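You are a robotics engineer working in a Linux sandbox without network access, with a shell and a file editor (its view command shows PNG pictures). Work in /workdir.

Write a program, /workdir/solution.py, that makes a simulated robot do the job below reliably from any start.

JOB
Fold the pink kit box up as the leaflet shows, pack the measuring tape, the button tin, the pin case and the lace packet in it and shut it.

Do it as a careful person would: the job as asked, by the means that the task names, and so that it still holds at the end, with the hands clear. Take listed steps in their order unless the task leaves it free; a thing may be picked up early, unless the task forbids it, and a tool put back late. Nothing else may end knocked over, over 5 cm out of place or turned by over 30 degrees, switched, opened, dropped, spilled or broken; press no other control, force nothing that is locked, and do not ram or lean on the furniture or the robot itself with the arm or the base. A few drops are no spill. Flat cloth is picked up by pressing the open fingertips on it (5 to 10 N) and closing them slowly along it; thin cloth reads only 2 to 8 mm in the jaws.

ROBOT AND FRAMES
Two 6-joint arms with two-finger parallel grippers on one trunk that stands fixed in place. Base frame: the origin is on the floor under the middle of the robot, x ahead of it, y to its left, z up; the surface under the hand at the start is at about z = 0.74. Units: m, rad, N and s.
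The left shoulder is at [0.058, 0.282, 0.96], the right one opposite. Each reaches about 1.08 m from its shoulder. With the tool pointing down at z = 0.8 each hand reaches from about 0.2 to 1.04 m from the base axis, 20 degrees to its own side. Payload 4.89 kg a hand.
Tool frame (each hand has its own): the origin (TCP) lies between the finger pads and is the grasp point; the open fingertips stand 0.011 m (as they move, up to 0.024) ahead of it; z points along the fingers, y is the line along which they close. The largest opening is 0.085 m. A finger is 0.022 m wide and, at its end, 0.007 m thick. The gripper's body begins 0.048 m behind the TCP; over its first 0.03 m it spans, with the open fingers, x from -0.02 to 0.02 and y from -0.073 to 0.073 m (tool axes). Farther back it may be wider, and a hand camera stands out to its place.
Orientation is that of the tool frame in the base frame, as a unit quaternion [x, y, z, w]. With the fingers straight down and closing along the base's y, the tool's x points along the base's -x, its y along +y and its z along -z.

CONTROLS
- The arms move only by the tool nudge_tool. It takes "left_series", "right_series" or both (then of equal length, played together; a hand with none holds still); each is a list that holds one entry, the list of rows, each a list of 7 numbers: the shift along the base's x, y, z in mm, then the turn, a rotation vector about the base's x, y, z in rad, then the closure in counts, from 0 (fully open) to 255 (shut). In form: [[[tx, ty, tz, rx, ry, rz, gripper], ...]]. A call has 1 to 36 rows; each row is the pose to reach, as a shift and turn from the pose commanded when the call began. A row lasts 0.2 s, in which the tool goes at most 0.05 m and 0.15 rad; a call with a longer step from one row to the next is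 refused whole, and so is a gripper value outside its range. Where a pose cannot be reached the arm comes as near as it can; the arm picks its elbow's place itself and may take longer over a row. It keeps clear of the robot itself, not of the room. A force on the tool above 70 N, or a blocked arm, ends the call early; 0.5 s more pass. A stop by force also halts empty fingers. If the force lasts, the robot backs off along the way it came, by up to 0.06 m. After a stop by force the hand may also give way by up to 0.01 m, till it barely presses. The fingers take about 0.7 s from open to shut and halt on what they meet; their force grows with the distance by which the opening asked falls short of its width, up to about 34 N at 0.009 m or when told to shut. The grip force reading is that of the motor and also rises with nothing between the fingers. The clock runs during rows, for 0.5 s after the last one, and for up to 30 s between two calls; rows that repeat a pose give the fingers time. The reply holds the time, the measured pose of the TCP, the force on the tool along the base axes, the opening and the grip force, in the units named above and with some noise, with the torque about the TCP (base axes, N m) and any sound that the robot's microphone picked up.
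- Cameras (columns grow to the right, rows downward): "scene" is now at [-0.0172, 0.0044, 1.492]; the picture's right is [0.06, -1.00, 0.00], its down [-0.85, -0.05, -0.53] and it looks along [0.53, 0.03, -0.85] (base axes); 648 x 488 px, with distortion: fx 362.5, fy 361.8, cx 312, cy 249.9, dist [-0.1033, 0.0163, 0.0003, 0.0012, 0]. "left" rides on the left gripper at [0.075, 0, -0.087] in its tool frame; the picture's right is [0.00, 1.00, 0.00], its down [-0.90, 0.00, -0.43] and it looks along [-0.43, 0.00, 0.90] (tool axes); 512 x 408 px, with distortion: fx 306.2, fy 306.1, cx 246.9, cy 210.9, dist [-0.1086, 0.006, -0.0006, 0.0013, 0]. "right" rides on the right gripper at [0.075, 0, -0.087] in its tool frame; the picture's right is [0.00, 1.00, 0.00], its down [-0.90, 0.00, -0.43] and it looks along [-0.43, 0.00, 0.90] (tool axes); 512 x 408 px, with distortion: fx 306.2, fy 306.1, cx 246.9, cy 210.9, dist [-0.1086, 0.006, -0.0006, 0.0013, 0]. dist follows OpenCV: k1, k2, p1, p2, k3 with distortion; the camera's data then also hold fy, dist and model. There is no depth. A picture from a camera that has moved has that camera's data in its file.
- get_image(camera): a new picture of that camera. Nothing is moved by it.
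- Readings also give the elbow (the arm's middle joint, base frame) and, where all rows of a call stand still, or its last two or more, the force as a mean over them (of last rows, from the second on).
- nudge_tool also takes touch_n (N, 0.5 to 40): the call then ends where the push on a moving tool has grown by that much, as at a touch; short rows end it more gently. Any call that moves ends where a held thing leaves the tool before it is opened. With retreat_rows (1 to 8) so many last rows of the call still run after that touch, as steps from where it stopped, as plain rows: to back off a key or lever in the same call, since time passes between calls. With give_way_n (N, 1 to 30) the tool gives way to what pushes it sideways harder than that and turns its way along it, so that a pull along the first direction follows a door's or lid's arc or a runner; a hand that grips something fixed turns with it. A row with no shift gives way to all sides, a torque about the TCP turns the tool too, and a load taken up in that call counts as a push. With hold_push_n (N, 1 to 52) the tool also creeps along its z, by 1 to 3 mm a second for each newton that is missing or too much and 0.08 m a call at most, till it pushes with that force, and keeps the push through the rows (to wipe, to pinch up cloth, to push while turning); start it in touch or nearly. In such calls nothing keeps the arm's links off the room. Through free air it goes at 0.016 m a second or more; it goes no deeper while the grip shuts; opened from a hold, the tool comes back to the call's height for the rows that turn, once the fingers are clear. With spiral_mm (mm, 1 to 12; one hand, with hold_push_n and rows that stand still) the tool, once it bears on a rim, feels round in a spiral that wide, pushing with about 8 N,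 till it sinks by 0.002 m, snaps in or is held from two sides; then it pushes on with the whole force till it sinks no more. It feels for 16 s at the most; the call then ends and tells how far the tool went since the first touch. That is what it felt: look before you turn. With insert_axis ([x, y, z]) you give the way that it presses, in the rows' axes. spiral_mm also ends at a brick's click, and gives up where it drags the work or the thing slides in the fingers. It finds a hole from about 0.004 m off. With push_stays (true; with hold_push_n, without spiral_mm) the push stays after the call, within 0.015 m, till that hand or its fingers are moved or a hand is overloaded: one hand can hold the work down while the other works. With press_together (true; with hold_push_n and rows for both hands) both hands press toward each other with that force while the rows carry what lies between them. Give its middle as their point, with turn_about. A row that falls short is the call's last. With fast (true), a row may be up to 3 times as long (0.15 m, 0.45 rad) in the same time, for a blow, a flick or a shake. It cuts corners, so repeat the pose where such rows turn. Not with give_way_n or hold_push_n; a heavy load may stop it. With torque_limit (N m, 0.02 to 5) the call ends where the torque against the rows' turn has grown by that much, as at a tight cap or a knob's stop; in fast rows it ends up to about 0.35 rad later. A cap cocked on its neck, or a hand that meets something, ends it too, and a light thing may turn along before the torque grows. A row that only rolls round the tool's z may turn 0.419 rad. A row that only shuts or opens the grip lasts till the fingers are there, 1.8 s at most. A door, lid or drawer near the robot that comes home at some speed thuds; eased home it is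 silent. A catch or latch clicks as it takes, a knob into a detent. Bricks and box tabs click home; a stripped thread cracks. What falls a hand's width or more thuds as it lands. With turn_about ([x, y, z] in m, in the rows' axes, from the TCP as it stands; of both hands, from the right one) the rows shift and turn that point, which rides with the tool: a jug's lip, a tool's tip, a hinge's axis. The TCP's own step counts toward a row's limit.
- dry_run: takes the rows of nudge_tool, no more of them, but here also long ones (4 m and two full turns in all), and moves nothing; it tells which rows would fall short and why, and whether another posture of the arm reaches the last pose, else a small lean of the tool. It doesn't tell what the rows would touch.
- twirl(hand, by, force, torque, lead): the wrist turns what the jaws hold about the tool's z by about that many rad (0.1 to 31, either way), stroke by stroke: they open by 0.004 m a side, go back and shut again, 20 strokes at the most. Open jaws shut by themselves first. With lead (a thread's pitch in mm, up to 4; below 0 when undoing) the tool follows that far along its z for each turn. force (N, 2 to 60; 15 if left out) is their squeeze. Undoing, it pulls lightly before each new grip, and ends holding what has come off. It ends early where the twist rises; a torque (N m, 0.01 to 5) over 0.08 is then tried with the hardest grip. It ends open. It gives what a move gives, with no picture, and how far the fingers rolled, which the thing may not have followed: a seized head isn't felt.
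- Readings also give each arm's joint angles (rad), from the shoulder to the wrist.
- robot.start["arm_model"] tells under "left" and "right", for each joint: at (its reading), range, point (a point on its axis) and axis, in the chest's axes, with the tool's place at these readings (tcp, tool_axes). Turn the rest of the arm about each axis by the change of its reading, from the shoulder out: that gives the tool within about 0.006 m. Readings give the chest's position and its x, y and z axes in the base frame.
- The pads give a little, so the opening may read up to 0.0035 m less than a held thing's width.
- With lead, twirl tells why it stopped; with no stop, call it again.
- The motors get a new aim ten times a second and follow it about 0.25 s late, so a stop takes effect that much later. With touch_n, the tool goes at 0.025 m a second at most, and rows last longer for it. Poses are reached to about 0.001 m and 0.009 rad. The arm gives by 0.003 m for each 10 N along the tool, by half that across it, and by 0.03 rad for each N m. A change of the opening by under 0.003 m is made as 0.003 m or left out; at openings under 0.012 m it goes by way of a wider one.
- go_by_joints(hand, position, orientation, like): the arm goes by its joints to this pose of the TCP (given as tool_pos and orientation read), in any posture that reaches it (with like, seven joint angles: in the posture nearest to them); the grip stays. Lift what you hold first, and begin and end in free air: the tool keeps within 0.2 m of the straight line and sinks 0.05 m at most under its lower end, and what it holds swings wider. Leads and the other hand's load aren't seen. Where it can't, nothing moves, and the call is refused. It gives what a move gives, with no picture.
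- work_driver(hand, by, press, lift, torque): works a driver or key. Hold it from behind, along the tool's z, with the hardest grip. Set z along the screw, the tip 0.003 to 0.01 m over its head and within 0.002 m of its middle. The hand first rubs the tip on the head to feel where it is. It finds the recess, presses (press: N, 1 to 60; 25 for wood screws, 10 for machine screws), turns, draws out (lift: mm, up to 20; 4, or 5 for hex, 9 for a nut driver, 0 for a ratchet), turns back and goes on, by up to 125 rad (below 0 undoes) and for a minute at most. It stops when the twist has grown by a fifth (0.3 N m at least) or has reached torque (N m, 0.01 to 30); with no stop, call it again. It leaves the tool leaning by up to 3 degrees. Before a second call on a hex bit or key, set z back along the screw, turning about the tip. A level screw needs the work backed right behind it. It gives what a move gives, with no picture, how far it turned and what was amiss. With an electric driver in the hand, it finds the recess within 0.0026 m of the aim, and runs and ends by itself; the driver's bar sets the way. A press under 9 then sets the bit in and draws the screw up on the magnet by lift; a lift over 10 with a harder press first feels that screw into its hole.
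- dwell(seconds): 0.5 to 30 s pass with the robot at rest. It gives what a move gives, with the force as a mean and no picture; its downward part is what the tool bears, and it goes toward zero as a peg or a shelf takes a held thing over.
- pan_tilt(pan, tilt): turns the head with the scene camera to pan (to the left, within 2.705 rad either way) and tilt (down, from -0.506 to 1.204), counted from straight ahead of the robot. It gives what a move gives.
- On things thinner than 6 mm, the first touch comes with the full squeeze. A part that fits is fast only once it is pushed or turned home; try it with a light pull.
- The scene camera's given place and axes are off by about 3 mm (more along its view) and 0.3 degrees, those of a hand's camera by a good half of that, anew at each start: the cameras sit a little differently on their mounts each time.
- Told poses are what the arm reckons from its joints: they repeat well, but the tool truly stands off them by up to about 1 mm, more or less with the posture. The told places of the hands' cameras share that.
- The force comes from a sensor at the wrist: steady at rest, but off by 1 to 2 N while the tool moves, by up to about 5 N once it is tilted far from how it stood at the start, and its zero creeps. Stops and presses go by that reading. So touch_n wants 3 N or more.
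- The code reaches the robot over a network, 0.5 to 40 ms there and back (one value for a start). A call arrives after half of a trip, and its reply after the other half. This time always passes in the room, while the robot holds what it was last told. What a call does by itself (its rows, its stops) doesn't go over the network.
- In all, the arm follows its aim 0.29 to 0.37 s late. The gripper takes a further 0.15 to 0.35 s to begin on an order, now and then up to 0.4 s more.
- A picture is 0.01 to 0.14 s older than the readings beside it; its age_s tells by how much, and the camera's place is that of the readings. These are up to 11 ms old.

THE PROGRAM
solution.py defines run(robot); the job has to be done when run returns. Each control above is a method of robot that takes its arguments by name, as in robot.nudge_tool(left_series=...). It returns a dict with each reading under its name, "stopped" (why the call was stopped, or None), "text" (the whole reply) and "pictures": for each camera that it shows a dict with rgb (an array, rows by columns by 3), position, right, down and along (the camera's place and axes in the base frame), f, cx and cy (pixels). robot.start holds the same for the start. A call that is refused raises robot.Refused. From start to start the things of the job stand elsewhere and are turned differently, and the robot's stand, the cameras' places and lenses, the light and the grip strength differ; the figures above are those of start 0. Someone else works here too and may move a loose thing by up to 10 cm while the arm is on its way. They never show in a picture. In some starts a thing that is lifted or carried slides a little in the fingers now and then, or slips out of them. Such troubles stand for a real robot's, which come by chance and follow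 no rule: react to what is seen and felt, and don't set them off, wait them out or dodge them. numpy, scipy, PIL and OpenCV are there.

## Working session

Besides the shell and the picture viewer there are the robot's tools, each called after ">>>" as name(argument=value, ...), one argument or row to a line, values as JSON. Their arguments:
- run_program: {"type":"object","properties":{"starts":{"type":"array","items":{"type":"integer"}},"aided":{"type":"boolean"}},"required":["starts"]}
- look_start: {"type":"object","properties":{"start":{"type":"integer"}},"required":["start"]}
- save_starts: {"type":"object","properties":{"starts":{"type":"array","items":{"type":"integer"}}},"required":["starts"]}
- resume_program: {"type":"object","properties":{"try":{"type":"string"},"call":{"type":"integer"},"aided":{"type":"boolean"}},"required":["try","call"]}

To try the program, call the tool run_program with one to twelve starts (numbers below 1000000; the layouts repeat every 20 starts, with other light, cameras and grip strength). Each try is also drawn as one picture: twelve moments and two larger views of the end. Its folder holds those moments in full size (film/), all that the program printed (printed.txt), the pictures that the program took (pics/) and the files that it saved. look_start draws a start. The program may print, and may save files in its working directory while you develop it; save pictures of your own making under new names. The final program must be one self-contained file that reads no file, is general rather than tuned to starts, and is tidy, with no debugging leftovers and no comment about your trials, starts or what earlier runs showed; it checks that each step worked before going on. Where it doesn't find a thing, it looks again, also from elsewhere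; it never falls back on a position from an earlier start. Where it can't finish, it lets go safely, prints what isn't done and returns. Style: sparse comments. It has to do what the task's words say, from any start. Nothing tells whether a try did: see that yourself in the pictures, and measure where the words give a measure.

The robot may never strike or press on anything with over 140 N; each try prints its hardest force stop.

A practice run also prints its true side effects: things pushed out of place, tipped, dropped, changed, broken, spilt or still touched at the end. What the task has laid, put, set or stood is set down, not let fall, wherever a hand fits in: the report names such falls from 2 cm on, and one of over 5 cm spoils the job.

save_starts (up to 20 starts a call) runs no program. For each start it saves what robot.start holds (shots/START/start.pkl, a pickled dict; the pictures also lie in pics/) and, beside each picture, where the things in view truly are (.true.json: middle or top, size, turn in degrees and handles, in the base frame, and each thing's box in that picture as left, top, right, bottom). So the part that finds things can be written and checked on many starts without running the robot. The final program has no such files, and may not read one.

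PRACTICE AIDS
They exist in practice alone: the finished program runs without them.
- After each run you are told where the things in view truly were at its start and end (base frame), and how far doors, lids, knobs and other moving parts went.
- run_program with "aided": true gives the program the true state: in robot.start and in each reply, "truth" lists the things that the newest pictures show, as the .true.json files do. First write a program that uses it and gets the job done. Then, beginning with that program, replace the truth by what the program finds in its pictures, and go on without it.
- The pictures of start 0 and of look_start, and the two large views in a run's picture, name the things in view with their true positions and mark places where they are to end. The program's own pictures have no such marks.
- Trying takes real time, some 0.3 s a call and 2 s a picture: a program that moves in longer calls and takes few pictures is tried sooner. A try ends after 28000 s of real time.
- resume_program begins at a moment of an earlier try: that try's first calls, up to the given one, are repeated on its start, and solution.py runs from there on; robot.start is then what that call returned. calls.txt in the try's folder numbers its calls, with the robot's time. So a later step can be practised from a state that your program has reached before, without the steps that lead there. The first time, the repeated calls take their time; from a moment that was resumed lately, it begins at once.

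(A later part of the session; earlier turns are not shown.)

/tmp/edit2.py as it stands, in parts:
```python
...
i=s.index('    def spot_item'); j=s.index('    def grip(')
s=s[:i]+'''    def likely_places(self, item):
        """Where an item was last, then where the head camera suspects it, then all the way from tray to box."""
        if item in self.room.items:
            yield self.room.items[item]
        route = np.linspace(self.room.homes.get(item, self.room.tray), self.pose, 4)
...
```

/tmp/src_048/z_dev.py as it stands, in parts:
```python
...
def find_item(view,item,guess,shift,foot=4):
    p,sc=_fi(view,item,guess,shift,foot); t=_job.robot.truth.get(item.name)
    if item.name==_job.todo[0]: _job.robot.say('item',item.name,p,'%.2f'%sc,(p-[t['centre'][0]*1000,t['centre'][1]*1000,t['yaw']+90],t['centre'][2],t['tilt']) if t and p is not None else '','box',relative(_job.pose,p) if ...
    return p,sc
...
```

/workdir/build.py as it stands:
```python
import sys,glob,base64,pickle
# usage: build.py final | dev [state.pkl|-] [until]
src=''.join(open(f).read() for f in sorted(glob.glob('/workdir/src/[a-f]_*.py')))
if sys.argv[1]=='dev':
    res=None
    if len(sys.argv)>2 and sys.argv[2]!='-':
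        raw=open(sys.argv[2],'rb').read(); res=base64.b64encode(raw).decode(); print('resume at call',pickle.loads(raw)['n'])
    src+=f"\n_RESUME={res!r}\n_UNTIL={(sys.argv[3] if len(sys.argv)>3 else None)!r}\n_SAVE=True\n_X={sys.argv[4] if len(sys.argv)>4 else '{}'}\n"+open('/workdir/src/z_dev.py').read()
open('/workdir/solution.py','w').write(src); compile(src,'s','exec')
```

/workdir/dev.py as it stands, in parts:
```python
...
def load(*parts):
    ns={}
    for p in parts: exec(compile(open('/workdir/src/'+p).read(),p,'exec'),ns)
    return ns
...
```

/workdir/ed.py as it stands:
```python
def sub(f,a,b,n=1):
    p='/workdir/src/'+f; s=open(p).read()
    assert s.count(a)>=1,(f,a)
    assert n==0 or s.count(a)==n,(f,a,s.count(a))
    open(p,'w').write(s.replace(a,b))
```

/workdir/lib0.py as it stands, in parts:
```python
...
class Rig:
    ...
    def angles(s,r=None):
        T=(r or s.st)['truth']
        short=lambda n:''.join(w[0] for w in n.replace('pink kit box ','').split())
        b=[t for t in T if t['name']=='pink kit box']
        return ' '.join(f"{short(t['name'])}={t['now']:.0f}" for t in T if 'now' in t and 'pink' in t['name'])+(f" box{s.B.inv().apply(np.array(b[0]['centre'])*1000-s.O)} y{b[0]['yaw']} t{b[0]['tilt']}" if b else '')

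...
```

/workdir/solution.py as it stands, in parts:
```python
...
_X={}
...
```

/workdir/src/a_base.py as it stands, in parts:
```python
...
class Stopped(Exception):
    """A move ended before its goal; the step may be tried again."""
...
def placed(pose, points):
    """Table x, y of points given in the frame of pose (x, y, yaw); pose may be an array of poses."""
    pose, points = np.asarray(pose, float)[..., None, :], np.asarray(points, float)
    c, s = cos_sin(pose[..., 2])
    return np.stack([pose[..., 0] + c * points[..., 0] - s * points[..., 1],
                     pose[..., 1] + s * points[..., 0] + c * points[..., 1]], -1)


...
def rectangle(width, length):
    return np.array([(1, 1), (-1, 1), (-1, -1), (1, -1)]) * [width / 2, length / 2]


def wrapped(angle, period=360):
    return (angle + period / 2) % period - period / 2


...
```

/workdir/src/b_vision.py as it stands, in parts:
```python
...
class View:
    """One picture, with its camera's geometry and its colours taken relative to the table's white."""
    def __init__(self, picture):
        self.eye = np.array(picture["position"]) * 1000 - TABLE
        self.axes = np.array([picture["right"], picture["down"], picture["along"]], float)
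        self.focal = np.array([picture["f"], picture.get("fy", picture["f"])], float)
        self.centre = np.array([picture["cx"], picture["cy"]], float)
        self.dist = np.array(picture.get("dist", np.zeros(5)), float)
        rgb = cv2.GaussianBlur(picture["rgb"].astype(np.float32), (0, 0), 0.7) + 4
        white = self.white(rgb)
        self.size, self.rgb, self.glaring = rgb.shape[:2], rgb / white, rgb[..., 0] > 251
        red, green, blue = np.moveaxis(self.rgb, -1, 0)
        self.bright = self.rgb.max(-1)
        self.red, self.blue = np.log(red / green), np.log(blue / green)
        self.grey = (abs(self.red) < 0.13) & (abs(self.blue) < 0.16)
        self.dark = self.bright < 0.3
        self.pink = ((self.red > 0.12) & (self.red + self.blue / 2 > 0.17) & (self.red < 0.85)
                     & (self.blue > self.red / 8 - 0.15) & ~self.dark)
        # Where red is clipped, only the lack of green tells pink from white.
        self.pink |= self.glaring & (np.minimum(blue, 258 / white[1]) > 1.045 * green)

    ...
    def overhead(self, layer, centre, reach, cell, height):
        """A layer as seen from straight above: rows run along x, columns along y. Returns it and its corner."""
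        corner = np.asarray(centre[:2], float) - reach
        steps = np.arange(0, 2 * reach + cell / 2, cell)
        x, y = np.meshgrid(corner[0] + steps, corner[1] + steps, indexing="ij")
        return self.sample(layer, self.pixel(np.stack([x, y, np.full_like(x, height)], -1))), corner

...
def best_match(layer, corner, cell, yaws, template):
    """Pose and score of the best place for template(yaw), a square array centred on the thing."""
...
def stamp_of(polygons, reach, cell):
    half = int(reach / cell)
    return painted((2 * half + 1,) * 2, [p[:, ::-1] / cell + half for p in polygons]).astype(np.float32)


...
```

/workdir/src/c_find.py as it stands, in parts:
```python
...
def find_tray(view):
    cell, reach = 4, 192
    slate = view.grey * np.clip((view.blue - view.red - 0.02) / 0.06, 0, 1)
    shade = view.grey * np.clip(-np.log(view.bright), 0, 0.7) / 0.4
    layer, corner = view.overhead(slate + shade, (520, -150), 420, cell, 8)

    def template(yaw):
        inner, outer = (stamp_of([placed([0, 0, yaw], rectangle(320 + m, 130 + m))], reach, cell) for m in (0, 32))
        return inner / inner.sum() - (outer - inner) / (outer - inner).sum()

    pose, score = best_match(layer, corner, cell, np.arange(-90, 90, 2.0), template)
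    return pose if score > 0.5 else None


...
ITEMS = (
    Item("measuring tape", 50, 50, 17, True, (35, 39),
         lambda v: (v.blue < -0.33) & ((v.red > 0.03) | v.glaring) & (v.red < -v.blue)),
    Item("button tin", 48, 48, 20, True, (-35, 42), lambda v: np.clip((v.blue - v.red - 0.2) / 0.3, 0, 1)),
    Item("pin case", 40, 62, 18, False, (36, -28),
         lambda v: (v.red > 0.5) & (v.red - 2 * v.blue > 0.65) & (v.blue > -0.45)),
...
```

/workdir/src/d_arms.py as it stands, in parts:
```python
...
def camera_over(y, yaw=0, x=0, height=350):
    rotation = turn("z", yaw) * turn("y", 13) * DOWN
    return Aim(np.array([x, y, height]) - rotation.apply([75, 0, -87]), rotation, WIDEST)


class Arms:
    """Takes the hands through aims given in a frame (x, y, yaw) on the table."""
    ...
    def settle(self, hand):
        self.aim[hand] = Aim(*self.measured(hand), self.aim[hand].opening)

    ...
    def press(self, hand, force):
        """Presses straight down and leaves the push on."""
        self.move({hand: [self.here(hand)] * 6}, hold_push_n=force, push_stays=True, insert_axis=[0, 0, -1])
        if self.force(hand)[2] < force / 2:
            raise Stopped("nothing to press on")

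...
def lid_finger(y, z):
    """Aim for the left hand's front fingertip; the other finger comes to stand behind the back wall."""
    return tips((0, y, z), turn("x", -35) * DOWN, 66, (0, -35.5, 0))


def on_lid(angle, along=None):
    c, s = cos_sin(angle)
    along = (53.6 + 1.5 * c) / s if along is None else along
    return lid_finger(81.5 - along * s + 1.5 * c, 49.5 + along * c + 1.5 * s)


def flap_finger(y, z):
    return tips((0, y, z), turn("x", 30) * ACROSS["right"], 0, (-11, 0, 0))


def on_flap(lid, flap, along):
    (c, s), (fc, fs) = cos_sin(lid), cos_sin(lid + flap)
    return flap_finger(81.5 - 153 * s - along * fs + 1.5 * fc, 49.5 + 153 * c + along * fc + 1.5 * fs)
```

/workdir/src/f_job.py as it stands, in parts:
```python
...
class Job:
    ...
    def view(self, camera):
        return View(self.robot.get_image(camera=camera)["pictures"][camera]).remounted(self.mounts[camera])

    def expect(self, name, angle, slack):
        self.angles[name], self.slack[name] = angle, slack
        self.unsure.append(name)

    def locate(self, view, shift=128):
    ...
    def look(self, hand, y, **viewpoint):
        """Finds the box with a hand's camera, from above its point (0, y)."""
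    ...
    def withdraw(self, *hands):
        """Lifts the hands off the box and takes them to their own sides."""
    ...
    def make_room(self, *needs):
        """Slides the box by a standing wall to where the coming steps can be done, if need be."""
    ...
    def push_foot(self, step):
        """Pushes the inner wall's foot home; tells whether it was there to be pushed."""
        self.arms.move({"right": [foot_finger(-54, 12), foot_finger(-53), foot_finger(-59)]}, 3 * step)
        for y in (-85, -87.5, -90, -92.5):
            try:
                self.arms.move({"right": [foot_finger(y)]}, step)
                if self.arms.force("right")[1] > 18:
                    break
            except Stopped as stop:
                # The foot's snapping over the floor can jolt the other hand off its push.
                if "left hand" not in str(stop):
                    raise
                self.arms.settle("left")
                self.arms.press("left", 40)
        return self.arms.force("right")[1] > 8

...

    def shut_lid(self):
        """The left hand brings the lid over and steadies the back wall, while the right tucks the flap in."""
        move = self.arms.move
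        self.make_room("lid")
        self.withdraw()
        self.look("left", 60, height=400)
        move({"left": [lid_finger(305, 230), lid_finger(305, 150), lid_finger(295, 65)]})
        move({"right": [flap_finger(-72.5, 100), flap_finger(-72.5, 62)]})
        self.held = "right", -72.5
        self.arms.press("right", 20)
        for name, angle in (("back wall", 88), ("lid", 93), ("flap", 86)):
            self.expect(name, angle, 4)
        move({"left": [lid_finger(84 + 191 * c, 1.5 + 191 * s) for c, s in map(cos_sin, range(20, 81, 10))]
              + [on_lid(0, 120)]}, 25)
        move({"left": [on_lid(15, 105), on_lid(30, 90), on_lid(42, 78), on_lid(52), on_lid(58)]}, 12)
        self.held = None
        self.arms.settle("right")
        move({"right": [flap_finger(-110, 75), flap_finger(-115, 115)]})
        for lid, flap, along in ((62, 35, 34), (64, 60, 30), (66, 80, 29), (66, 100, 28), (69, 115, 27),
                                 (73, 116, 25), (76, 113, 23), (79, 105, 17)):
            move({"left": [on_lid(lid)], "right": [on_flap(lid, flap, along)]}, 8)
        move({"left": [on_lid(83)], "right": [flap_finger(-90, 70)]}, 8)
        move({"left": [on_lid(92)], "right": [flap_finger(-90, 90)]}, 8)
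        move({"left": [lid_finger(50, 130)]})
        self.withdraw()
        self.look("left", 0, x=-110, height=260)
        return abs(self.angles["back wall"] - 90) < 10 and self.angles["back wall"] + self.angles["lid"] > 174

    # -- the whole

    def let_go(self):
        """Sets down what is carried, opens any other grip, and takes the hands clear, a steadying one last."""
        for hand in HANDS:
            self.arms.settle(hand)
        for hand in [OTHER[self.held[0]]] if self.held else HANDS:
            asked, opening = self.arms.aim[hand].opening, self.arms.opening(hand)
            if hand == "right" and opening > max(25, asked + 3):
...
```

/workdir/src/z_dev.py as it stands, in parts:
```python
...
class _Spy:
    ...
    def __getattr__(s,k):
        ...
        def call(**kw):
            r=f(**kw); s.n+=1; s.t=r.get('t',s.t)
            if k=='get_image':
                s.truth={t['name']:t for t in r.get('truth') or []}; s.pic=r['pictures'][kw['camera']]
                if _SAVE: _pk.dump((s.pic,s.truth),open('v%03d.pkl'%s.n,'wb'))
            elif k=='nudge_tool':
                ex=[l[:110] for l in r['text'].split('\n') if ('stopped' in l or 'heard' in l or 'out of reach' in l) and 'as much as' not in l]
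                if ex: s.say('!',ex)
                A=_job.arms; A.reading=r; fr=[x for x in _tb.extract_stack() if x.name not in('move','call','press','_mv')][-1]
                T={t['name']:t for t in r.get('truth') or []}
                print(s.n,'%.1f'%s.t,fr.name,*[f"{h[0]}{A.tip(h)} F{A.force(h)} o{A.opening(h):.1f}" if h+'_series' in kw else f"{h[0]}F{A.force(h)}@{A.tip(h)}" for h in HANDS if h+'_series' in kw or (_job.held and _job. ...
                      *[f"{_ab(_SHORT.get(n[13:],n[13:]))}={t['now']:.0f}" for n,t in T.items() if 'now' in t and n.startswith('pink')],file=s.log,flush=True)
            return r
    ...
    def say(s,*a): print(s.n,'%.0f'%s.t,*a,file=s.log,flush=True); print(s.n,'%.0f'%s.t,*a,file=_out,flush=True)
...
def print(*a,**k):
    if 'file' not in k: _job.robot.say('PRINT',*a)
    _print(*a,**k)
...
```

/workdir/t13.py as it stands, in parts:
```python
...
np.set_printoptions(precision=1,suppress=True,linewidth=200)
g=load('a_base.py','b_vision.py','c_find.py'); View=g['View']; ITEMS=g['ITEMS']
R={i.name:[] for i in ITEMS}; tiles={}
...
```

```bash
cd /workdir && cat > t25.py <<'EOF'
import pickle,sys,numpy as np,cv2,glob,os,re,json
np.set_printoptions(precision=2,suppress=True,linewidth=200); cv2.setNumThreads(1)
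exec(''.join(open(f'src/{n}.py').read() for n in ('a_base','b_vision','c_find','d_arms','e_plan','f_job')))
TR={}; D={}
for d in sorted(glob.glob('shots/*')):
    T=json.load(open(d+'/pics/000_scene.true.json')); T={t['name']:t for t in (T if isinstance(T,list) else T['things'])}
    if 'notions tray' in T: t=T['notions tray']; TR[int(d[6:])%20]=[t['centre'][0]*1000,t['centre'][1]*1000,t['yaw']+90]
cell,reach=4,192; TT={}
def template(yaw):
    if yaw not in TT:
        inner, outer = (stamp_of([placed([0, 0, yaw], rectangle(320 + m, 130 + m))], reach, cell) for m in (0, 32))
        TT[yaw]=inner / inner.sum() - (outer - inner) / (outer - inner).sum()
    return TT[yaw]
sl=lambda v,a,b:v.grey*np.clip((v.blue-v.red-a)/b,0,1); sh=lambda v,a,b:np.clip((a-v.bright)/b,0,1)
V={'s6':lambda v:sl(v,.06,.06)+v.grey*sh(v,1,.4),'s8':lambda v:sl(v,.07,.05),'prod':lambda v:sl(v,.04,.08)*sh(v,.9,.25),
 'prod+col':lambda v:sl(v,.04,.08)*sh(v,.9,.25)+.7*np.any([i.colour(v)>.5 for i in ITEMS[1:]],0),
 'sum+col':lambda v:(sl(v,.06,.06)+v.grey*sh(v,1,.4))/2+.7*np.any([i.colour(v)>.5 for i in ITEMS],0)}
R={k:[] for k in V}
for d in sorted(glob.glob('shots/*'))[int(sys.argv[1])::2]:
    k=int(d[6:])%20; v=View(pickle.load(open(d+'/start.pkl','rb'))['pictures']['scene'])
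    for n,f in V.items():
        layer,corner=v.overhead(f(v),(520,-150),420,cell,8); t,s=best_match(layer,corner,cell,np.arange(-90,90,2.0),template)
        R[n].append([np.hypot(*(t[:2]-TR[k][:2])),abs(wrapped(t[2]-TR[k][2],180)),s,int(d[6:])])
for n,r in R.items(): r=np.array(r); print(n,np.percentile(r[:,:3],[0,50,100],axis=0).T.ravel(),r[r[:,0]>16][:,[3,0]].round().tolist())
EOF
export OMP_NUM_THREADS=1 OPENBLAS_NUM_THREADS=1; python t25.py 0 > o1.txt & python t25.py 1 > o2.txt; wait; cat o1.txt o2.txt
```

```text
s6 [ 0.    4.79 96.18  0.    0.    2.    0.49  0.76  1.04] [[5006.0, 27.0], [5018.0, 96.0], [5046.0, 42.0], [5048.0, 31.0]]
s8 [ 0.    4.47 12.08  0.    1.    2.    0.31  0.51  0.61] []
prod [ 0.    4.47 12.08  0.    0.    2.    0.39  0.52  0.61] []
prod+col [ 0.    4.47 12.08  0.    1.    2.    0.51  0.63  0.72] []
sum+col [ 0.    4.3  13.04  0.    0.    2.    0.4   0.54  0.67] []
s6 [ 1.41  5.   50.04  0.    0.    1.    0.58  0.91  1.1 ] [[5007.0, 20.0], [6.0, 50.0]]
s8 [ 1.41  5.52 11.05  0.    1.    2.    0.45  0.54  0.59] []
prod [ 1.    5.   11.05  0.    1.    2.    0.42  0.54  0.6 ] []
prod+col [ 1.    5.   11.05  0.    1.    2.    0.53  0.66  0.7 ] []
sum+col [ 1.41  5.   12.65  0.    0.    1.    0.43  0.61  0.7 ] []
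```

```bash
cd /workdir && python - <<'EOF'
from ed import sub
sub('c_find.py','''    slate = view.grey * np.clip((view.blue - view.red - 0.02) / 0.06, 0, 1)
    shade = view.grey * np.clip(-np.log(view.bright), 0, 0.7) / 0.4
    layer, corner = view.overhead(slate + shade, (520, -150), 420, cell, 8)
''','''    grey = (abs(view.red) < 0.14) & (abs(view.blue) < 0.18)
    slate = grey * np.clip((view.blue - view.red - 0.04) / 0.08, 0, 1) * np.clip((0.9 - view.bright) / 0.25, 0, 1)
    layer, corner = view.overhead(slate, (520, -150), 420, cell, 8)
''')
sub('c_find.py','return pose if score > 0.5 else None','return pose if score > 0.22 else None')
sub('b_vision.py','''        self.grey = (abs(self.red) < 0.13) & (abs(self.blue) < 0.16)
''','')
EOF
export OMP_NUM_THREADS=1 OPENBLAS_NUM_THREADS=1
python t20.py src 0 1 > o1.txt & (python t20.py src 250 3;  python t20.py src 110 3) > o2.txt; wait; cat o1.txt o2.txt
(python t18.py src 0 3; python t19.py src 290 3) > o1.txt & (python t18.py src 285 4; python t19.py src 0 2) > o2.txt; wait; cat o1.txt o2.txt
```

```text
shots/5016 [  3.2 218.  999.   -1.   16.   11.    5.    7.1   7.3]
shots/5030 [ 13.4 239.   84.2  12.1  12.   19.   14.3  16.2  16.2]
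shots/5034 [  3.8 233.  999.   -1.    4.    1.    3.6   1.4   1.4]
shots/5076 [  8.3 219.  999.   -1.   20.   14.3   8.5  10.4   9.2]
0.0 100
[[  0.2 191.   -1.   -1.    0.    0.    0.    0.    0. ]
 [  4.4 235.   95.8   3.    4.    6.2   4.3   5.4   5.8]
 [ 13.4 239.  999.   12.1  20.   19.   14.3  16.2  17.5]]
shots/5030 [ 13.3 239.   84.1  12.1   0.   19.   14.3  16.2  16.2]
250.0 34
[[  0.2 213.   -1.   -1.    0.    1.    0.    0.    1. ]
 [  4.5 232.5  93.3   3.2   0.    6.1   4.4   5.5   5.7]
 [ 13.3 239.  105.6  12.1  16.   19.   14.3  16.2  17.5]]
shots/5030 [ 13.5 237.   83.9  12.1   0.   19.9  14.3  16.2  15.2]
110.0 34
[[  0.2 203.   -1.   -1.    0.    1.4   0.    1.4   1. ]
 [  4.7 232.   93.1   3.    0.    6.4   4.4   5.9   5.9]
 [ 13.5 237.  105.5  12.6  12.   19.9  14.3  16.2  16.6]]
runs/052_start25/p209.pkl left True [-2.1 -3.7  0.2] {'back wall': -1}
runs/052_start30/p086.pkl left True [-4.1 -0.6 -0.3] {'near front ear': 2, 'far front ear': 6}
runs/052_start32/p133.pkl left True [-1.5 -0.   0.6] {'near wing': 23}
runs/052_start32/p164.pkl left True [-1.  -4.   0.3] {'back wall': -1}
runs/052_start37/p075.pkl left True [-5.3 -5.   0.3] {}
runs/052_start37/p207.pkl right True [ 3.8  4.  -0.2] {}
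runs/052_start37/p253.pkl right True [ 2.   3.8 -0. ] {'back wall': 0, 'lid': 1}
runs/056_start41/p105.pkl left True [-0.5 -5.2 -0.1] {'front wall': 3}
runs/056_start47/p085.pkl left True [-1.9 -4.6 -0.1] {'near front ear': -1, 'far front ear': 4}
runs/056_start51/p254.pkl left True [ 0.9 -0.6  0.2] {'back wall': -2, 'lid': 22}
runs/056_start53/p018.pkl left True [ 3.9  0.9 -0.6] {}
src 0.0 323 bad 17 err [1.2 3.2 5.2] ang [ 1.  3. 17.]
runs/056_start53 277 pin case [ 2.2  4.3 -6.5] 0 False
src 290.0 bad 1
measuring tape 12 [ 1.3  2.4 10.4  0. ] [ 3.9  3.  12.7  0. ]
pin case 14 [2.1 4.6 0.  0. ] [4.8 6.5 0.6 0. ]
lace packet 12 [1.7 0.8 1.  0. ] [3.8 1.6 3.2 0. ]
button tin 12 [1.3 1.  8.8 0. ] [ 2.8  2.4 13.3  0. ]
runs/052_start37/p087.pkl left True [-5.6 -5.3  0.2] {'near front ear': 3, 'far front ear': 0}
runs/056_start47/p085.pkl left True [-1.6 -4.7 -0.2] {'near front ear': -1, 'far front ear': 4}
runs/056_start53/p171.pkl right True [ 1.1  4.7 -0.1] {}
runs/056_start56/p059.pkl left True [ 2.5 -3.5  0.2] {}
runs/063_start65/p272.pkl right True [-1.9 -4.1  0.5] {}
runs/063_start73/p218.pkl left True [ 1.  -6.2 -0.3] {}
runs/063_start75/p065.pkl left True [-2.9  4.   0. ] {}
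runs/063_start94/p070.pkl left True [-4.4  1.3 -0.1] {'near front ear': -1, 'far front ear': 1}
runs/063_start94/p180.pkl left True [-3.4  2.5 -1.3] {}
src 285.0 224 bad 9 err [1.5 3.4 5. ] ang [1.  3.  6.9]
src 0.0 bad 0
measuring tape 19 [1.4 2.2 3.7 0. ] [3.8 3.  9.2 0. ]
button tin 19 [1.3 1.7 4.4 0. ] [3.7 2.2 7.1 0. ]
pin case 18 [1.7 4.5 0.  0. ] [3.2 4.8 1.1 0. ]
lace packet 19 [1.5 0.3 1.1 0. ] [3.7 0.7 1.9 0. ]
```

```bash
cd /workdir && python - <<'EOF'
from ed import sub
sub('f_job.py','''            except Stopped as stop:
                print(f"{name}: {stop}")''','''            except (Stopped, self.robot.Refused) as stop:
                print(f"{name}: {stop}")''')
open('src/z_dev.py','a').write('''
_move2=Arms.move; _cnt={}
def _mv2(self,paths,*a,**o):
    name=_job.todo[0] if _job.todo else ''
    who=[x.name for x in _tb.extract_stack()]
    if _X.get('notuck') and who[-2]=='shut_lid' and _job.tries<=_X['notuck'] and len(paths)==2: paths={'left':paths['left']}
    _move2(self,paths,*a,**o)
    S=_X.get('stop',{}).get(name)
    if S and 'let_go' not in who and 'look' not in who and 'withdraw' not in who:
        _cnt[name]=_cnt.get(name,0)+1
        if _cnt[name]>=S[0]: S.pop(0); _cnt[name]=0; _job.robot.say('DEV STOP in',who[-2]); raise Stopped('dev stop')
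Arms.move=_mv2
''')
s=open('src/z_dev.py').read().replace("('move','call','press','_mv')","('move','call','press','_mv','_mv2')"); open('src/z_dev.py','w').write(s)
EOF
python build.py dev runs/063_start74/state_shut_lid.pkl none "dict(notuck=1)"
```

```text
resume at call 233
```

>>> resume_program(
  try="runs/063_start74",
  call=233,
  aided=true,
)

```text
start 74: the program ran to its end; ended at 645 s after 112 calls; force stops 0; side effects: none; picture: runs/068_start74/film.png
truly, at the start (base frame, m): pink kit box middle [0.524, 0.149, 0.741], turned -13.0 degrees; measuring tape middle [0.747, -0.152, 0.752], turned 129.0 degrees; pink kit box inside top [0.524, 0.15, 0.743], turned -13.0 degrees; button tin middle [0.671, -0.175, 0.754], turned 101.0 degrees; pin case middle [0.603, -0.204, 0.753], turned 113.0 degrees; lace packet middle [0.532, -0.226, 0.752], turned 106.0 degrees; folded yellow t-shirt middle [0.712, -0.445, 0.771], turned -89.0 degrees; folded yellow t-shirt middle [0.722, -0.441, 0.75], turned -91.0 degrees; box leaflet middle [0.826, 0.212, 0.873], turned -89.0 degrees; pink kit box right side middle [0.637, 0.123, 0.741], turned to 0.0 degrees (shut 90.0, open 0.0); pink kit box right back ear middle [0.66, 0.226, 0.741], turned to 0.0 degrees (shut 90.0, open 0.0); pink kit box back wall middle [0.547, 0.252, 0.741], turned to -0.0 degrees (shut 90.0, open 0.0); pink kit box right lid wing middle [0.673, 0.329, 0.741], turned to 0.0 degrees (shut 90.0, open 0.0); pink kit box right front ear middle [0.613, 0.018, 0.741], turned to -0.0 degrees (shut 90.0, open 0.0); pink kit box lid middle [0.57, 0.35, 0.741], turned to 0.0 degrees (shut 90.0, open 0.0); pink kit box front wall middle [0.501, 0.045, 0.741],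 turned to -0.0 degrees (shut 90.0, open 0.0)
truly, at the end (base frame, m): pink kit box middle [0.522, -0.069, 0.741], turned 14.0 degrees; measuring tape middle [0.546, -0.015, 0.751], turned 141.0 degrees; pink kit box inside top [0.521, -0.067, 0.743], turned 14.0 degrees; button tin middle [0.477, -0.03, 0.753], turned 114.0 degrees; pin case middle [0.561, -0.086, 0.752], turned 103.0 degrees; lace packet middle [0.491, -0.1, 0.751], turned 103.0 degrees; pink kit box lid flap middle [0.49, 0.058, 0.937], turned to 58.0 degrees (shut 90.0, open 0.0); pink kit box right lid wing middle [0.578, 0.063, 0.855], turned to 92.4 degrees (shut 90.0, open 0.0); pink kit box lid middle [0.49, 0.059, 0.848], turned to 38.9 degrees (shut 90.0, open 0.0); pink kit box wall top middle [0.541, -0.145, 0.79], turned to 87.6 degrees (shut 90.0, open 0.0); pink kit box left front ear middle [0.48, -0.16, 0.766], turned to 89.6 degrees (shut 90.0, open 0.0); pink kit box left lid wing middle [0.409, 0.021, 0.855], turned to 88.8 degrees (shut 90.0, open 0.0); pink kit box front wall middle [0.541, -0.148, 0.766], turned to 89.4 degrees (shut 90.0, open 0.0); pink kit box inner wall middle [0.54, -0.141, 0.766], turned to 91.5 degrees (shut 90.0, open 0.0); notions tray middle [0.64, -0.193, 0.745], turned 108.0 degrees; pink kit box right front ear middle [0.601, -0.13, 0.766], turned to 89.6 degrees (shut 90.0, open 0.0)
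truly, parts that move: pink kit box right side turns from 90 (shut) to 0 (open) degrees: 0 at the start, 0 to 145.7 on the way, 89.6 at the end; pink kit box right back ear turns from 90 (shut) to 0 (open) degrees: 0 at the start, -26.5 to 156.1 on the way, 85.7 at the end; pink kit box back wall turns from 90 (shut) to 0 (open) degrees: -0 at the start, -0.2 to 90.5 on the way, 40.8 at the end; pink kit box right lid wing turns from 90 (shut) to 0 (open) degrees: 0 at the start, 0 to 165.2 on the way, 92.4 at the end; pink kit box right front ear turns from 90 (shut) to 0 (open) degrees: -0 at the start, -26.5 to 155.9 on the way, 89.6 at the end; pink kit box lid turns from 90 (shut) to 0 (open) degrees: 0 at the start, -0.2 to 88.3 on the way, 38.9 at the end; pink kit box front wall turns from 90 (shut) to 0 (open) degrees: -0 at the start, -0 to 90.5 on the way, 89.4 at the end; pink kit box lid flap turns from 90 (shut) to 0 (open) degrees: 0 at the start, 0 to 116.3 on the way, 58 at the end
shut lid: not right yet
shut lid: not right yet
shut lid: the box can't be made out
shut lid: not right yet
shut lid: the box can't be made out
shut lid: the box can't be made out
Stopped: shut lid keeps going wrong. Not done: shut lid.
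```

```bash
cd /workdir && cut -c1-200 runs/068_start74/dev.txt | head -20; sed -n 1,52p runs/068_start74/moves.txt | cut -c1-210
```

```text
233 476 == shut lid real 626
236 481 see True 199 [529.6 146.8  -0.4] [ 0.6 -0.2 -0.4]
256 513 see True 69 [528.4 106.5  -0.6] [7.4 0.5 0.4] nbe=81/92 fbe=80/92 f*=62/57 bw*=68/68 l*=66/59
258 515 see True 47 [524.2  95.2   2.3] [6.2 0.2 0.3] nbe=80/88 l=66/54
258 515 PRINT shut lid: not right yet
261 520 see True 53 [516.8 149.6   2.3] [-1.2 54.6  0.3] nbe=80/86 fbe=80/86 bw=60/46 l=64/43
263 522 see True 111 [517.3 100.6   2.3] [-0.7  5.6  0.3] nbe=80/86 fbe=80/86
265 523 see True 171 [518.5  94.6   2.3] [ 0.5 -0.4  0.3] nbe=80/86 fbe=81/86
271 540 ! ['stopped in row 2 (left hand): the held thing left the tool; the commanded pose is now the measured one']
286 559 see True 72 [521.   14.4   2.1] [ 1.  -1.6  0.1] nbe=80/88 fbe=81/88 f*=78/58 bw*=66/68 l*=60/58
288 561 see True 87 [521.6   4.8   4.2] [ 0.6 -0.2  0.2] nbe=80/88 f=78/59
288 561 PRINT shut lid: not right yet
291 566 see True 83 [517.5  64.3   4.4] [-3.5 59.3  0.4] fbe=81/87 f=78/59 bw=59/50 l=56/46
293 568 see True 84 [521.7   4.7   4.4] [ 0.7 -0.3  0.4] nbe=80/87 fbe=81/87 f=78/59 l=57/46
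295 570 see True 30 [516.5  67.9   4.9] [-4.5 62.9  0.9] fbe=81/87 f=78/59 l=57/46
295 570 PRINT shut lid: the box can't be made out
298 574 see True 90 [521.5   4.2   4.4] [ 0.5 -0.8  0.4] fbe=81/87 f=78/59 l=58/46
300 576 see True 148 [520.3  21.    4.4] [-0.7 16.   0.4] fbe=81/87 nwg=86/92 fwg=86/94 f=78/59 l=52/46
303 581 see True 115 [521.9   4.2   4.4] [ 0.9 -0.8  0.4] fbe=81/87 fwg=88/94 f=78/59
309 597 ! ['stopped in row 2 (left hand): the held thing left the tool; the commanded pose is now the measured one']
233 476 == shut lid real 626
234 479.0 withdraw l[ -2.5 290.  240.1] F[ 0.2 -0.8 -1.5] o85.1 r[   1.8 -290.5  238.8] F[ 0.1  0.6 -0.3] o85.1 f=58 l=-0 nwg=94 fwg=95 wt=88 bw=28 fw=89 nbe=85 iw=91
235 481.3 look l[ 50.5  60.  288.8] F[ 0.3 -0.9 -0.4] o85.1 fwg=95 fbe=85 f=58 l=-0 fs=90 wt=88 nwg=94 bw=28 nbe=85
236 481 see True 199 [529.6 146.8  -0.4] [ 0.6 -0.2 -0.4]
237 484.3 shut_lid l[  0.1 328.7  51.5] F[ 0.1  0.3 -1.9] o66.5 f=58 l=-0 fwg=95 nwg=94 bw=28 nbe=85 fbe=85
238 487.6 shut_lid r[ -0.2 -89.   68.5] F[-0.1  2.4  0.1] o0.0 wt=88 fw=89 iw=91 ffe=90 nfe=90 f=58 fs=90 l=-0 ns=90 fwg=95
239 489.5 shut_lid r[ -1.  -82.1  48.9] F[-4.7  0.1 18.3] o0.0 wt=88 fw=90 iw=91 nfe=90 ffe=90 f=58 ns=90 fs=90 l=-0 nwg=94
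240 493.4 shut_lid l[ -0.5 112.1 150.9] F[-0.2  1.6 -1.4] o66.5 rF[-4.   0.5 19.6]@[ -0.7 -82.3  48.7] wt=88 fw=90 iw=91 l=9 nfe=90 ffe=90 f=58 nwg=94 fwg=95 ns=90
241 496.3 shut_lid l[-0.9 56.7 66.3] F[-0.1  0.1  1. ] o66.9 rF[-3.9 -0.1 19.3]@[ -0.5 -82.4  48.5] wt=88 fw=90 iw=91 l=56 bw=90 f=58 nfe=90 ffe=90 nbe=90 fbe=90
242 497.4 shut_lid r[  -0.6 -124.4  100.9] F[-0.1  2.1 -0.7] o0.0 l=56 bw=90 f=58 nbe=90 fbe=90 wt=88 nwg=94 fwg=95 fw=89 iw=91
243 498.3 shut_lid l[-0.3 56.9 61.1] F[ 0.2 -0.2  0.9] o66.9 bw=90 l=59 f=58 nbe=90 fbe=90 wt=88 fwg=95 nwg=94 fw=89 iw=91
244 499.1 shut_lid l[-0.4 56.8 58.1] F[-0.5  0.2  0.9] o66.9 bw=90 l=62 f=58 nbe=90 fbe=90 wt=88 nwg=94 fwg=95 fw=89 iw=91
245 500.0 shut_lid l[-0.4 56.9 56.5] F[-0.1  0.3  1.2] o66.9 bw=90 l=63 f=58 nbe=90 fbe=90 wt=88 nwg=94 fwg=95 fw=89 iw=91
246 500.9 shut_lid l[-0.4 56.9 56.4] F[-0.2  0.3  1. ] o66.9 bw=90 l=63 f=58 nbe=90 fbe=90 wt=88 nwg=94 fwg=95 fw=89 iw=91
247 501.8 shut_lid l[-0.  56.9 53.2] F[ 0.4 -0.4  0.9] o66.9 bw=90 l=66 f=58 nbe=90 fbe=90 wt=88 fwg=95 nwg=94 fw=89 iw=91
248 502.7 shut_lid l[-0.3 56.8 49. ] F[0.3 0.  0.8] o66.9 bw=90 l=70 f=58 nbe=90 fbe=90 wt=88 fwg=95 nwg=94 fw=89 iw=91
249 503.6 shut_lid l[-0.3 56.8 45.1] F[-0.1 -0.   1. ] o66.9 bw=90 l=74 f=58 nbe=90 fbe=90 wt=88 fwg=95 nwg=94 fw=89 iw=91
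250 504.5 shut_lid l[-0.3 56.7 42.7] F[-0.3 -0.2  0.2] o66.9 bw=90 l=77 nbe=90 fbe=90 f=58 wt=88 fwg=95 nwg=94 fw=89 iw=91
251 505.4 shut_lid l[-0.1 56.8 39.2] F[0.1 0.  0.3] o66.9 bw=89 l=82 nbe=90 fbe=90 f=58 wt=88 fwg=95 nwg=94 fw=89 iw=91
252 506.5 shut_lid l[-0.3 57.1 32.4] F[-2.4 -0.4  8.3] o68.4 bw=88 l=88 nbe=89 fbe=89 f=35 wt=88 fwg=95 nwg=94 fw=89 iw=91
253 507.6 shut_lid l[ -0.4  79.6 110.5] F[-0.   1.2 -1.6] o66.5 l=57 wt=88 nwg=94 fwg=95 bw=65 f=45 fw=89 iw=91 nbe=88 fbe=88
254 510.8 withdraw l[ -1.5 290.2 233.1] F[ 0.7 -0.1 -0.7] o85.1 r[   2.2 -290.2  225.8] F[ 0.4  0.5 -0.3] o84.7 f=45 l=46 nwg=94 fwg=95 wt=88 bw=50 fw=89 iw=91 nbe=87
255 513.4 look l[-56.2  -1.3 156.4] F[ 5.   2.  18.5] o81.7 f=57 l=59 nwg=94 nbe=92 fwg=95 ns=90 bw=68 wt=88 fbe=92 nfe=90
256 513 see True 69 [528.4 106.5  -0.6] [7.4 0.5 0.4] nbe=81/92 fbe=80/92 f*=62/57 bw*=68/68 l*=66/59
257 515.2 look l[-59.1   0.3 148.6] F[ 0.9 -0.3 -0.2] o85.1 f=59 nwg=93 l=54 ns=90 fwg=95 nbe=88 wt=88 nfe=90 bw=61 iw=91
258 515 see True 47 [524.2  95.2   2.3] [6.2 0.2 0.3] nbe=80/88 l=66/54
258 515 PRINT shut lid: not right yet
259 517.7 withdraw l[ 11.4 290.7 240.6] F[ 0.4 -0.5 -0.7] o85.1 r[ -11.3 -289.5  239.8] F[ 0.1  0.7 -0.4] o84.7 f=59 l=43 fwg=95 nwg=93 wt=88 bw=46 fw=89 iw=91 fbe=86
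260 520.0 look l[ 51.   60.  288.7] F[ 0.3 -0.5 -0.5] o85.1 f=59 fwg=95 l=43 nwg=93 fbe=86 fs=90 bw=46 wt=88 nbe=86
261 520 see True 53 [516.8 149.6   2.3] [-1.2 54.6  0.3] nbe=80/86 fbe=80/86 bw=60/46 l=64/43
262 521.7 look l[ 51.2  59.9 288.9] F[ 0.7 -0.7  0. ] o85.1 f=59 fwg=95 l=43 nwg=93 fbe=86 bw=46 wt=88 fs=90 nbe=86
263 522 see True 111 [517.3 100.6   2.3] [-0.7  5.6  0.3] nbe=80/86 fbe=80/86
264 523.3 look l[ 51.3  59.9 288.3] F[ 0.8 -0.8 -0.4] o85.1 f=59 fwg=95 l=43 nwg=93 fbe=86 fs=90 bw=46 wt=88 nbe=86
265 523 see True 171 [518.5  94.6   2.3] [ 0.5 -0.4  0.3] nbe=80/86 fbe=81/86
266 526.5 shut_lid l[  0.1 328.5  51.6] F[ 0.2  0.9 -1.8] o66.5 l=43 bw=46 fwg=95 nwg=93 fbe=86 nbe=86 f=59 wt=88
267 529.8 shut_lid r[  0.6 -88.6  68.4] F[-0.2  1.5  0. ] o0.0 wt=88 fw=89 iw=91 ffe=90 nfe=90 fs=90 ns=90 fbe=86 nbe=86 bw=46
268 531.7 shut_lid r[  0.3 -82.3  49. ] F[-4.   0.4 20. ] o0.0 wt=88 fw=89 iw=91 ffe=90 nfe=90 fs=90 ns=90 fbe=86 nbe=86 bw=46
269 535.6 shut_lid l[ -0.6 112.4 149.9] F[ 0.   0.6 -1.8] o66.5 rF[-3.1  0.6 19.3]@[  0.5 -82.4  48.9] wt=88 fw=89 iw=91 l=49 f=59 ffe=90 nfe=90 fwg=95 nwg=93 fs=90
270 538.5 shut_lid l[ 1.5 61.3 77.6] F[-3.2 15.  27.7] o82.5 rF[-2.2 -0.5 19.6]@[  0.6 -82.5  48.9] l=60 wt=88 fw=90 iw=91 bw=66 ffe=90 nfe=90 fwg=95 fbe=96 nwg=93
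271 540 ! ['stopped in row 2 (left hand): the held thing left the tool; the commanded pose is now the measured one']
271 539.5 shut_lid r[  -0.1 -123.9   99.5] F[ 0.4  2.4 -0.3] o0.0 l=59 bw=66 wt=88 fbe=95 nbe=95 fw=89 iw=91 f=58 fwg=94 nwg=92
272 540.4 shut_lid r[  -0.3 -124.5  109.9] F[ 0.4  2.2 -0.6] o0.0 bw=66 l=59 wt=88 fbe=89 nbe=88 f=58 fw=89 iw=91 fwg=94 nwg=92
273 541.9 shut_lid l[-0.1 58.  61.6] F[-0.   1.7  1.5] o66.9 r[  0.2 -96.8 113.3] F[ 0.3  1.5 -0.1] o0.0 bw=66 f=58 l=59 wt=88 fbe=89 nbe=88 iw=91 fw=89 fwg=94 nwg=92
274 543.2 shut_lid l[ 0.3 58.2 59.1] F[-0.1  1.7  2.2] o66.9 r[  0.3 -90.9  95.5] F[0.1 1.8 0. ] o0.0 bw=66 f=58 l=59 wt=88 fbe=89 nbe=88 iw=91 fw=89 ffe=90 nfe=90
275 544.3 shut_lid l[ 0.1 57.6 56.4] F[-0.2  1.2 -0.3] o66.5 r[  0.3 -85.3  83.5] F[-0.   1.3  0.1] o0.0 bw=66 wt=88 l=59 f=58 iw=91 fw=89 fbe=88 nbe=88 ffe=90 nfe=90
276 545.4 shut_lid l[ 0.1 57.6 56.4] F[-0.2  1.2 -0.4] o66.5 r[  0.5 -76.3  79.6] F[-0.   1.6  0.1] o0.0 bw=66 wt=88 l=59 f=58 iw=91 fw=89 fbe=88 nbe=88 ffe=90 nfe=90
277 546.5 shut_lid l[ 0.6 58.1 54.6] F[-0.7  1.7  1.7] o66.9 r[ -0.4 -70.9  72. ] F[ 0.3  1.9 -0.1] o0.0 bw=66 wt=88 l=59 f=58 iw=91 fw=89 fbe=88 nbe=88 ffe=90 nfe=90
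278 547.6 shut_lid l[-0.6 56.3 45.5] F[-0.5  1.1 -0.6] o66.5 r[  0.2 -72.   64.4] F[0.3 1.9 0.1] o0.0 bw=66 wt=88 iw=91 l=59 fw=89 f=58 nbe=88 fbe=88 ffe=90 nfe=90
279 548.4 shut_lid l[ 0.  56.7 43.8] F[-0.2  2.   1.3] o66.9 r[ -0.1 -74.1  58.7] F[ 0.4  2.2 -0.1] o0.0 bw=66 wt=88 iw=91 fw=89 l=59 fbe=88 nbe=88 f=58 ffe=90 nfe=90
280 549.3 shut_lid l[-1.  56.5 39.3] F[0.8 1.7 0.2] o66.5 r[  0.8 -78.3  56.6] F[ 0.2  2.  -0.3] o0.0 bw=65 wt=88 iw=91 fw=89 l=58 fbe=88 nbe=88 ffe=90 f=58 nfe=90
281 550.6 shut_lid l[-0.6 56.9 36.8] F[-0.2  2.5  2. ] o67.3 r[  0.1 -99.6  64.9] F[ 0.4  2.  -0.6] o0.0 wt=88 bw=65 iw=91 fw=89 fbe=88 nbe=88 ffe=90 f=58 nfe=90 l=60
282 551.9 shut_lid l[-0.8 56.4 27.5] F[-0.1  1.8 -0.4] o66.5 r[ -0.2 -99.7  84.6] F[ 0.2  2.  -0.6] o0.0 bw=60 wt=88 iw=91 nbe=88 fbe=88 fw=89 f=58 l=53 ffe=90 nfe=90
```

View /workdir/runs/068_start74/film.png

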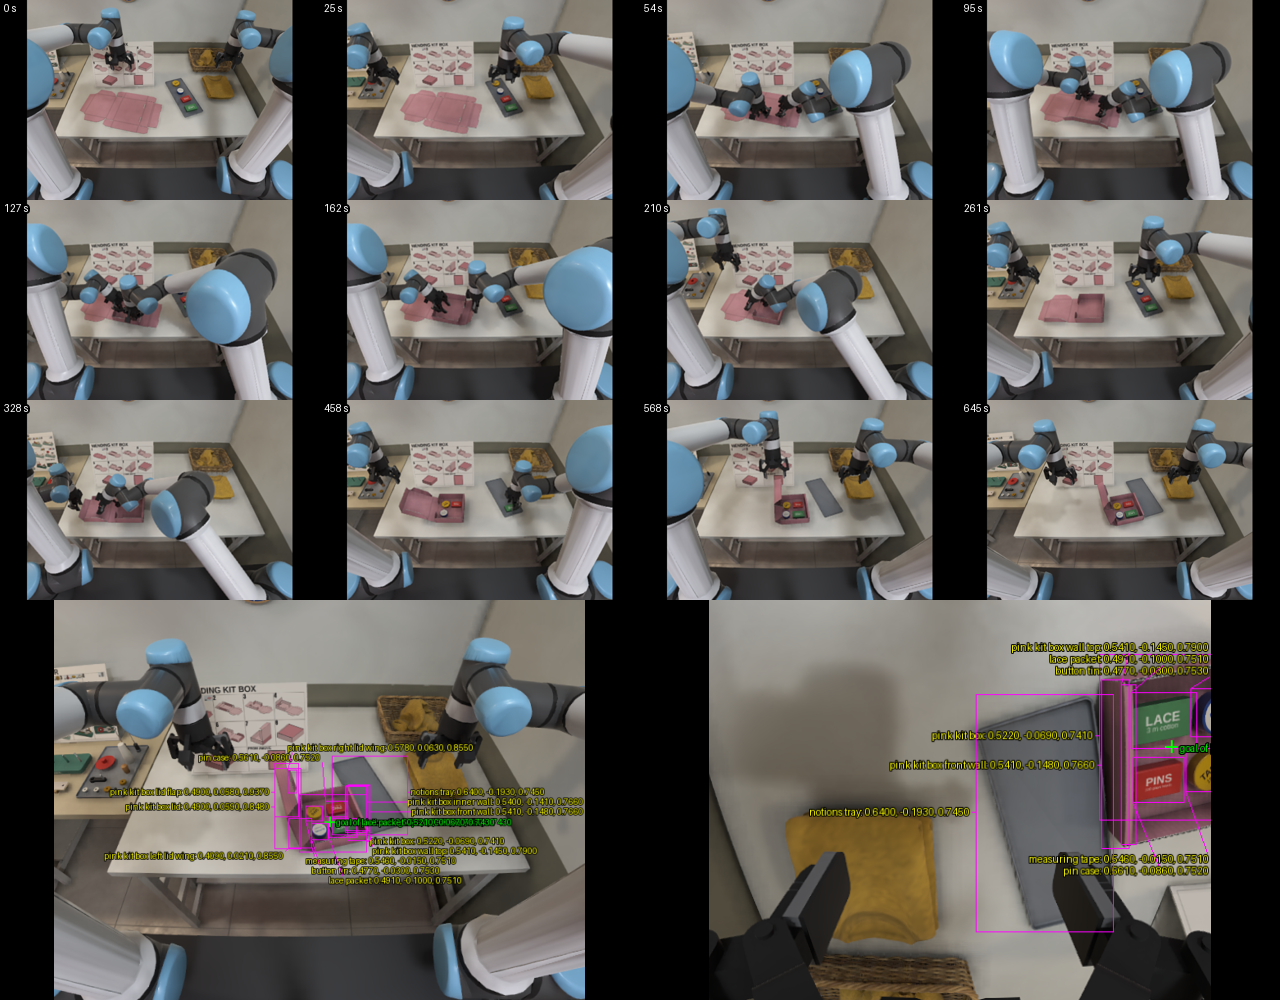

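```bash
cd /workdir && python - <<'EOF'
from ed import sub
s=open('src/f_job.py').read()
a=s.index('    def shut_lid(self):'); b=s.index('    # -- the whole')
new='''    def bring_lid_over(self):
        """The left hand pushes the lid two thirds shut, while the right keeps the box from sliding."""
        move = self.arms.move
        if self.angles["lid"] < 20:
            behind = (305, 230), (305, 150), (295, 65)
            rise = [lid_finger(84 + 191 * c, 1.5 + 191 * s) for c, s in map(cos_sin, range(20, 81, 10))]
            rise, bend = rise + [on_lid(0, 120)], [on_lid(15, 105), on_lid(30, 90), on_lid(42, 78), on_lid(52)]
        else:
            # A lid that has been bent is limp at its crease, so only a low push raises the back wall.
            behind, rise, bend = ((210, 260), (210, 82)), [lid_finger(110, 82)], [lid_finger(34, 82)]
        move({"left": [lid_finger(y, z) for y, z in behind]})
        move({"right": [flap_finger(-72.5, 100), flap_finger(-72.5, 62)]})
        self.held = "right", -72.5
        self.arms.press("right", 20)
        for name, angle in (("back wall", 46), ("lid", 43), ("flap", 58)):
            self.expect(name, angle, 5)
        move({"left": rise}, 25)
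        move({"left": [*bend, on_lid(58)]}, 12)
        self.held = None
        self.arms.settle("right")

    def tuck_flap(self):
        """The left hand lowers the lid and steadies the back wall, while the right guides the flap in."""
        move = self.arms.move
        move({"right": [flap_finger(-110, 75), flap_finger(-115, 115)]})
        for lid, flap, along in ((62, 35, 34), (64, 60, 30), (66, 80, 29), (66, 100, 28), (69, 115, 27),
                                 (73, 116, 25), (76, 113, 23), (79, 105, 17)):
            move({"left": [on_lid(lid)], "right": [on_flap(lid, flap, along)]}, 8)
        move({"left": [on_lid(83)], "right": [flap_finger(-90, 70)]}, 8)
        move({"left": [on_lid(92)], "right": [flap_finger(-90, 90)]}, 8)
        move({"left": [lid_finger(50, 130), lid_finger(160, 160)], "right": [flap_finger(-140, 120)]})

    def shut_lid(self):
        self.make_room("lid")
        self.withdraw()
        self.look("left", 60, height=400)
        self.bring_lid_over()
        self.tuck_flap()
        self.withdraw()
        self.arms.move({"left": [camera_over(0, height=400)]}, wait=1, roughly=True)
        view = self.view("left")
        if any(find_item(view, item, self.pose, 60) is not None for item in ITEMS):
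            return False
        for name, angle in (("back wall", 88), ("lid", 93), ("flap", 86)):
            self.expect(name, angle, 4)
        self.look("left", 0, x=-110, height=260)
        return abs(self.angles["back wall"] - 90) < 10 and self.angles["back wall"] + self.angles["lid"] > 174

'''
open('src/f_job.py','w').write(s[:a]+new+s[b:])
sub('f_job.py','''        self.unsure.append(name)
''','''        self.unsure += [name] * (name not in self.unsure)
''')
s=open('src/z_dev.py').read().replace("who[-2]=='shut_lid'","who[-2]=='tuck_flap'"); open('src/z_dev.py','w').write(s)
EOF
python build.py dev runs/063_start74/state_shut_lid.pkl none "dict(notuck=1)"
```

```text
resume at call 233
```

>>> resume_program(
  try="runs/063_start74",
  call=233,
  aided=true,
)

```text
start 74: the program ran to its end; ended at 560 s after 51 calls; force stops 0; side effects: none; picture: runs/069_start74/film.png
truly, at the start (base frame, m): pink kit box middle [0.524, 0.149, 0.741], turned -13.0 degrees; measuring tape middle [0.747, -0.152, 0.752], turned 129.0 degrees; pink kit box inside top [0.524, 0.15, 0.743], turned -13.0 degrees; button tin middle [0.671, -0.175, 0.754], turned 101.0 degrees; pin case middle [0.603, -0.204, 0.753], turned 113.0 degrees; lace packet middle [0.532, -0.226, 0.752], turned 106.0 degrees; folded yellow t-shirt middle [0.712, -0.445, 0.771], turned -89.0 degrees; folded yellow t-shirt middle [0.722, -0.441, 0.75], turned -91.0 degrees; box leaflet middle [0.826, 0.212, 0.873], turned -89.0 degrees; pink kit box right side middle [0.637, 0.123, 0.741], turned to 0.0 degrees (shut 90.0, open 0.0); pink kit box right back ear middle [0.66, 0.226, 0.741], turned to 0.0 degrees (shut 90.0, open 0.0); pink kit box back wall middle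 [0.547, 0.252, 0.741], turned to -0.0 degrees (shut 90.0, open 0.0); pink kit box right lid wing middle [0.673, 0.329, 0.741], turned to 0.0 degrees (shut 90.0, open 0.0); pink kit box right front ear middle [0.613, 0.018, 0.741], turned to -0.0 degrees (shut 90.0, open 0.0); pink kit box lid middle [0.57, 0.35, 0.741], turned to 0.0 degrees (shut 90.0, open 0.0); pink kit box front wall middle [0.501, 0.045, 0.741], turned to -0.0 degrees (shut 90.0, open 0.0)
truly, at the end (base frame, m): pink kit box middle [0.53, 0.149, 0.741], turned 0.0 degrees; pink kit box inside top [0.53, 0.15, 0.743], turned 0.0 degrees; notions tray middle [0.638, -0.19, 0.745], turned 109.0 degrees; pink kit box wall top middle [0.529, 0.07, 0.79], turned to 87.7 degrees (shut 90.0, open 0.0); pink kit box back wall middle [0.53, 0.231, 0.766], turned to 87.4 degrees (shut 90.0, open 0.0); pink kit box front wall middle [0.529, 0.067, 0.766], turned to 89.4 degrees (shut 90.0, open 0.0); pink kit box inner wall middle [0.529, 0.074, 0.766], turned to 91.4 degrees (shut 90.0, open 0.0); pink kit box lid flap middle [0.529, 0.078, 0.768], turned to 86.4 degrees (shut 90.0, open 0.0); pink kit box left back ear middle [0.466, 0.227, 0.766], turned to 89.4 degrees (shut 90.0, open 0.0); pink kit box left front ear middle [0.467, 0.071, 0.766], turned to 89.6 degrees (shut 90.0, open 0.0); pink kit box lid middle [0.53, 0.156, 0.789], turned to 93.2 degrees (shut 90.0, open 0.0); thumb nut middle [0.69, 0.667, 0.75], turned -90.0 degrees; pink kit box left lid wing middle [0.444, 0.153, 0.77], turned to 93.0 degrees (shut 90.0, open 0.0); pink kit box right lid wing middle [0.616, 0.152, 0.77], turned to 94.0 degrees (shut 90.0, open 0.0); pink kit box right side middle [0.621, 0.148, 0.766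], turned to 89.6 degrees (shut 90.0, open 0.0); pink kit box left side middle [0.438, 0.149, 0.766], turned to 89.7 degrees (shut 90.0, open 0.0)
truly, parts that move: pink kit box right side turns from 90 (shut) to 0 (open) degrees: 0 at the start, 0 to 89.6 on the way, 89.6 at the end; pink kit box right back ear turns from 90 (shut) to 0 (open) degrees: 0 at the start, 0 to 90 on the way, 89.4 at the end; pink kit box back wall turns from 90 (shut) to 0 (open) degrees: -0 at the start, -0 to 90.5 on the way, 87.4 at the end; pink kit box right lid wing turns from 90 (shut) to 0 (open) degrees: 0 at the start, 0 to 95.2 on the way, 94 at the end; pink kit box right front ear turns from 90 (shut) to 0 (open) degrees: -0 at the start, -0 to 89.6 on the way, 89.6 at the end; pink kit box lid turns from 90 (shut) to 0 (open) degrees: 0 at the start, -0.2 to 93.2 on the way, 93.2 at the end; pink kit box front wall turns from 90 (shut) to 0 (open) degrees: -0 at the start, -0 to 89.9 on the way, 89.4 at the end; pink kit box wall top turns from 90 (shut) to 0 (open) degrees: 87.7 at the start, 87.7 to 87.7 on the way, 87.7 at the end
shut lid: not right yet
The box is folded, packed and shut.
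```

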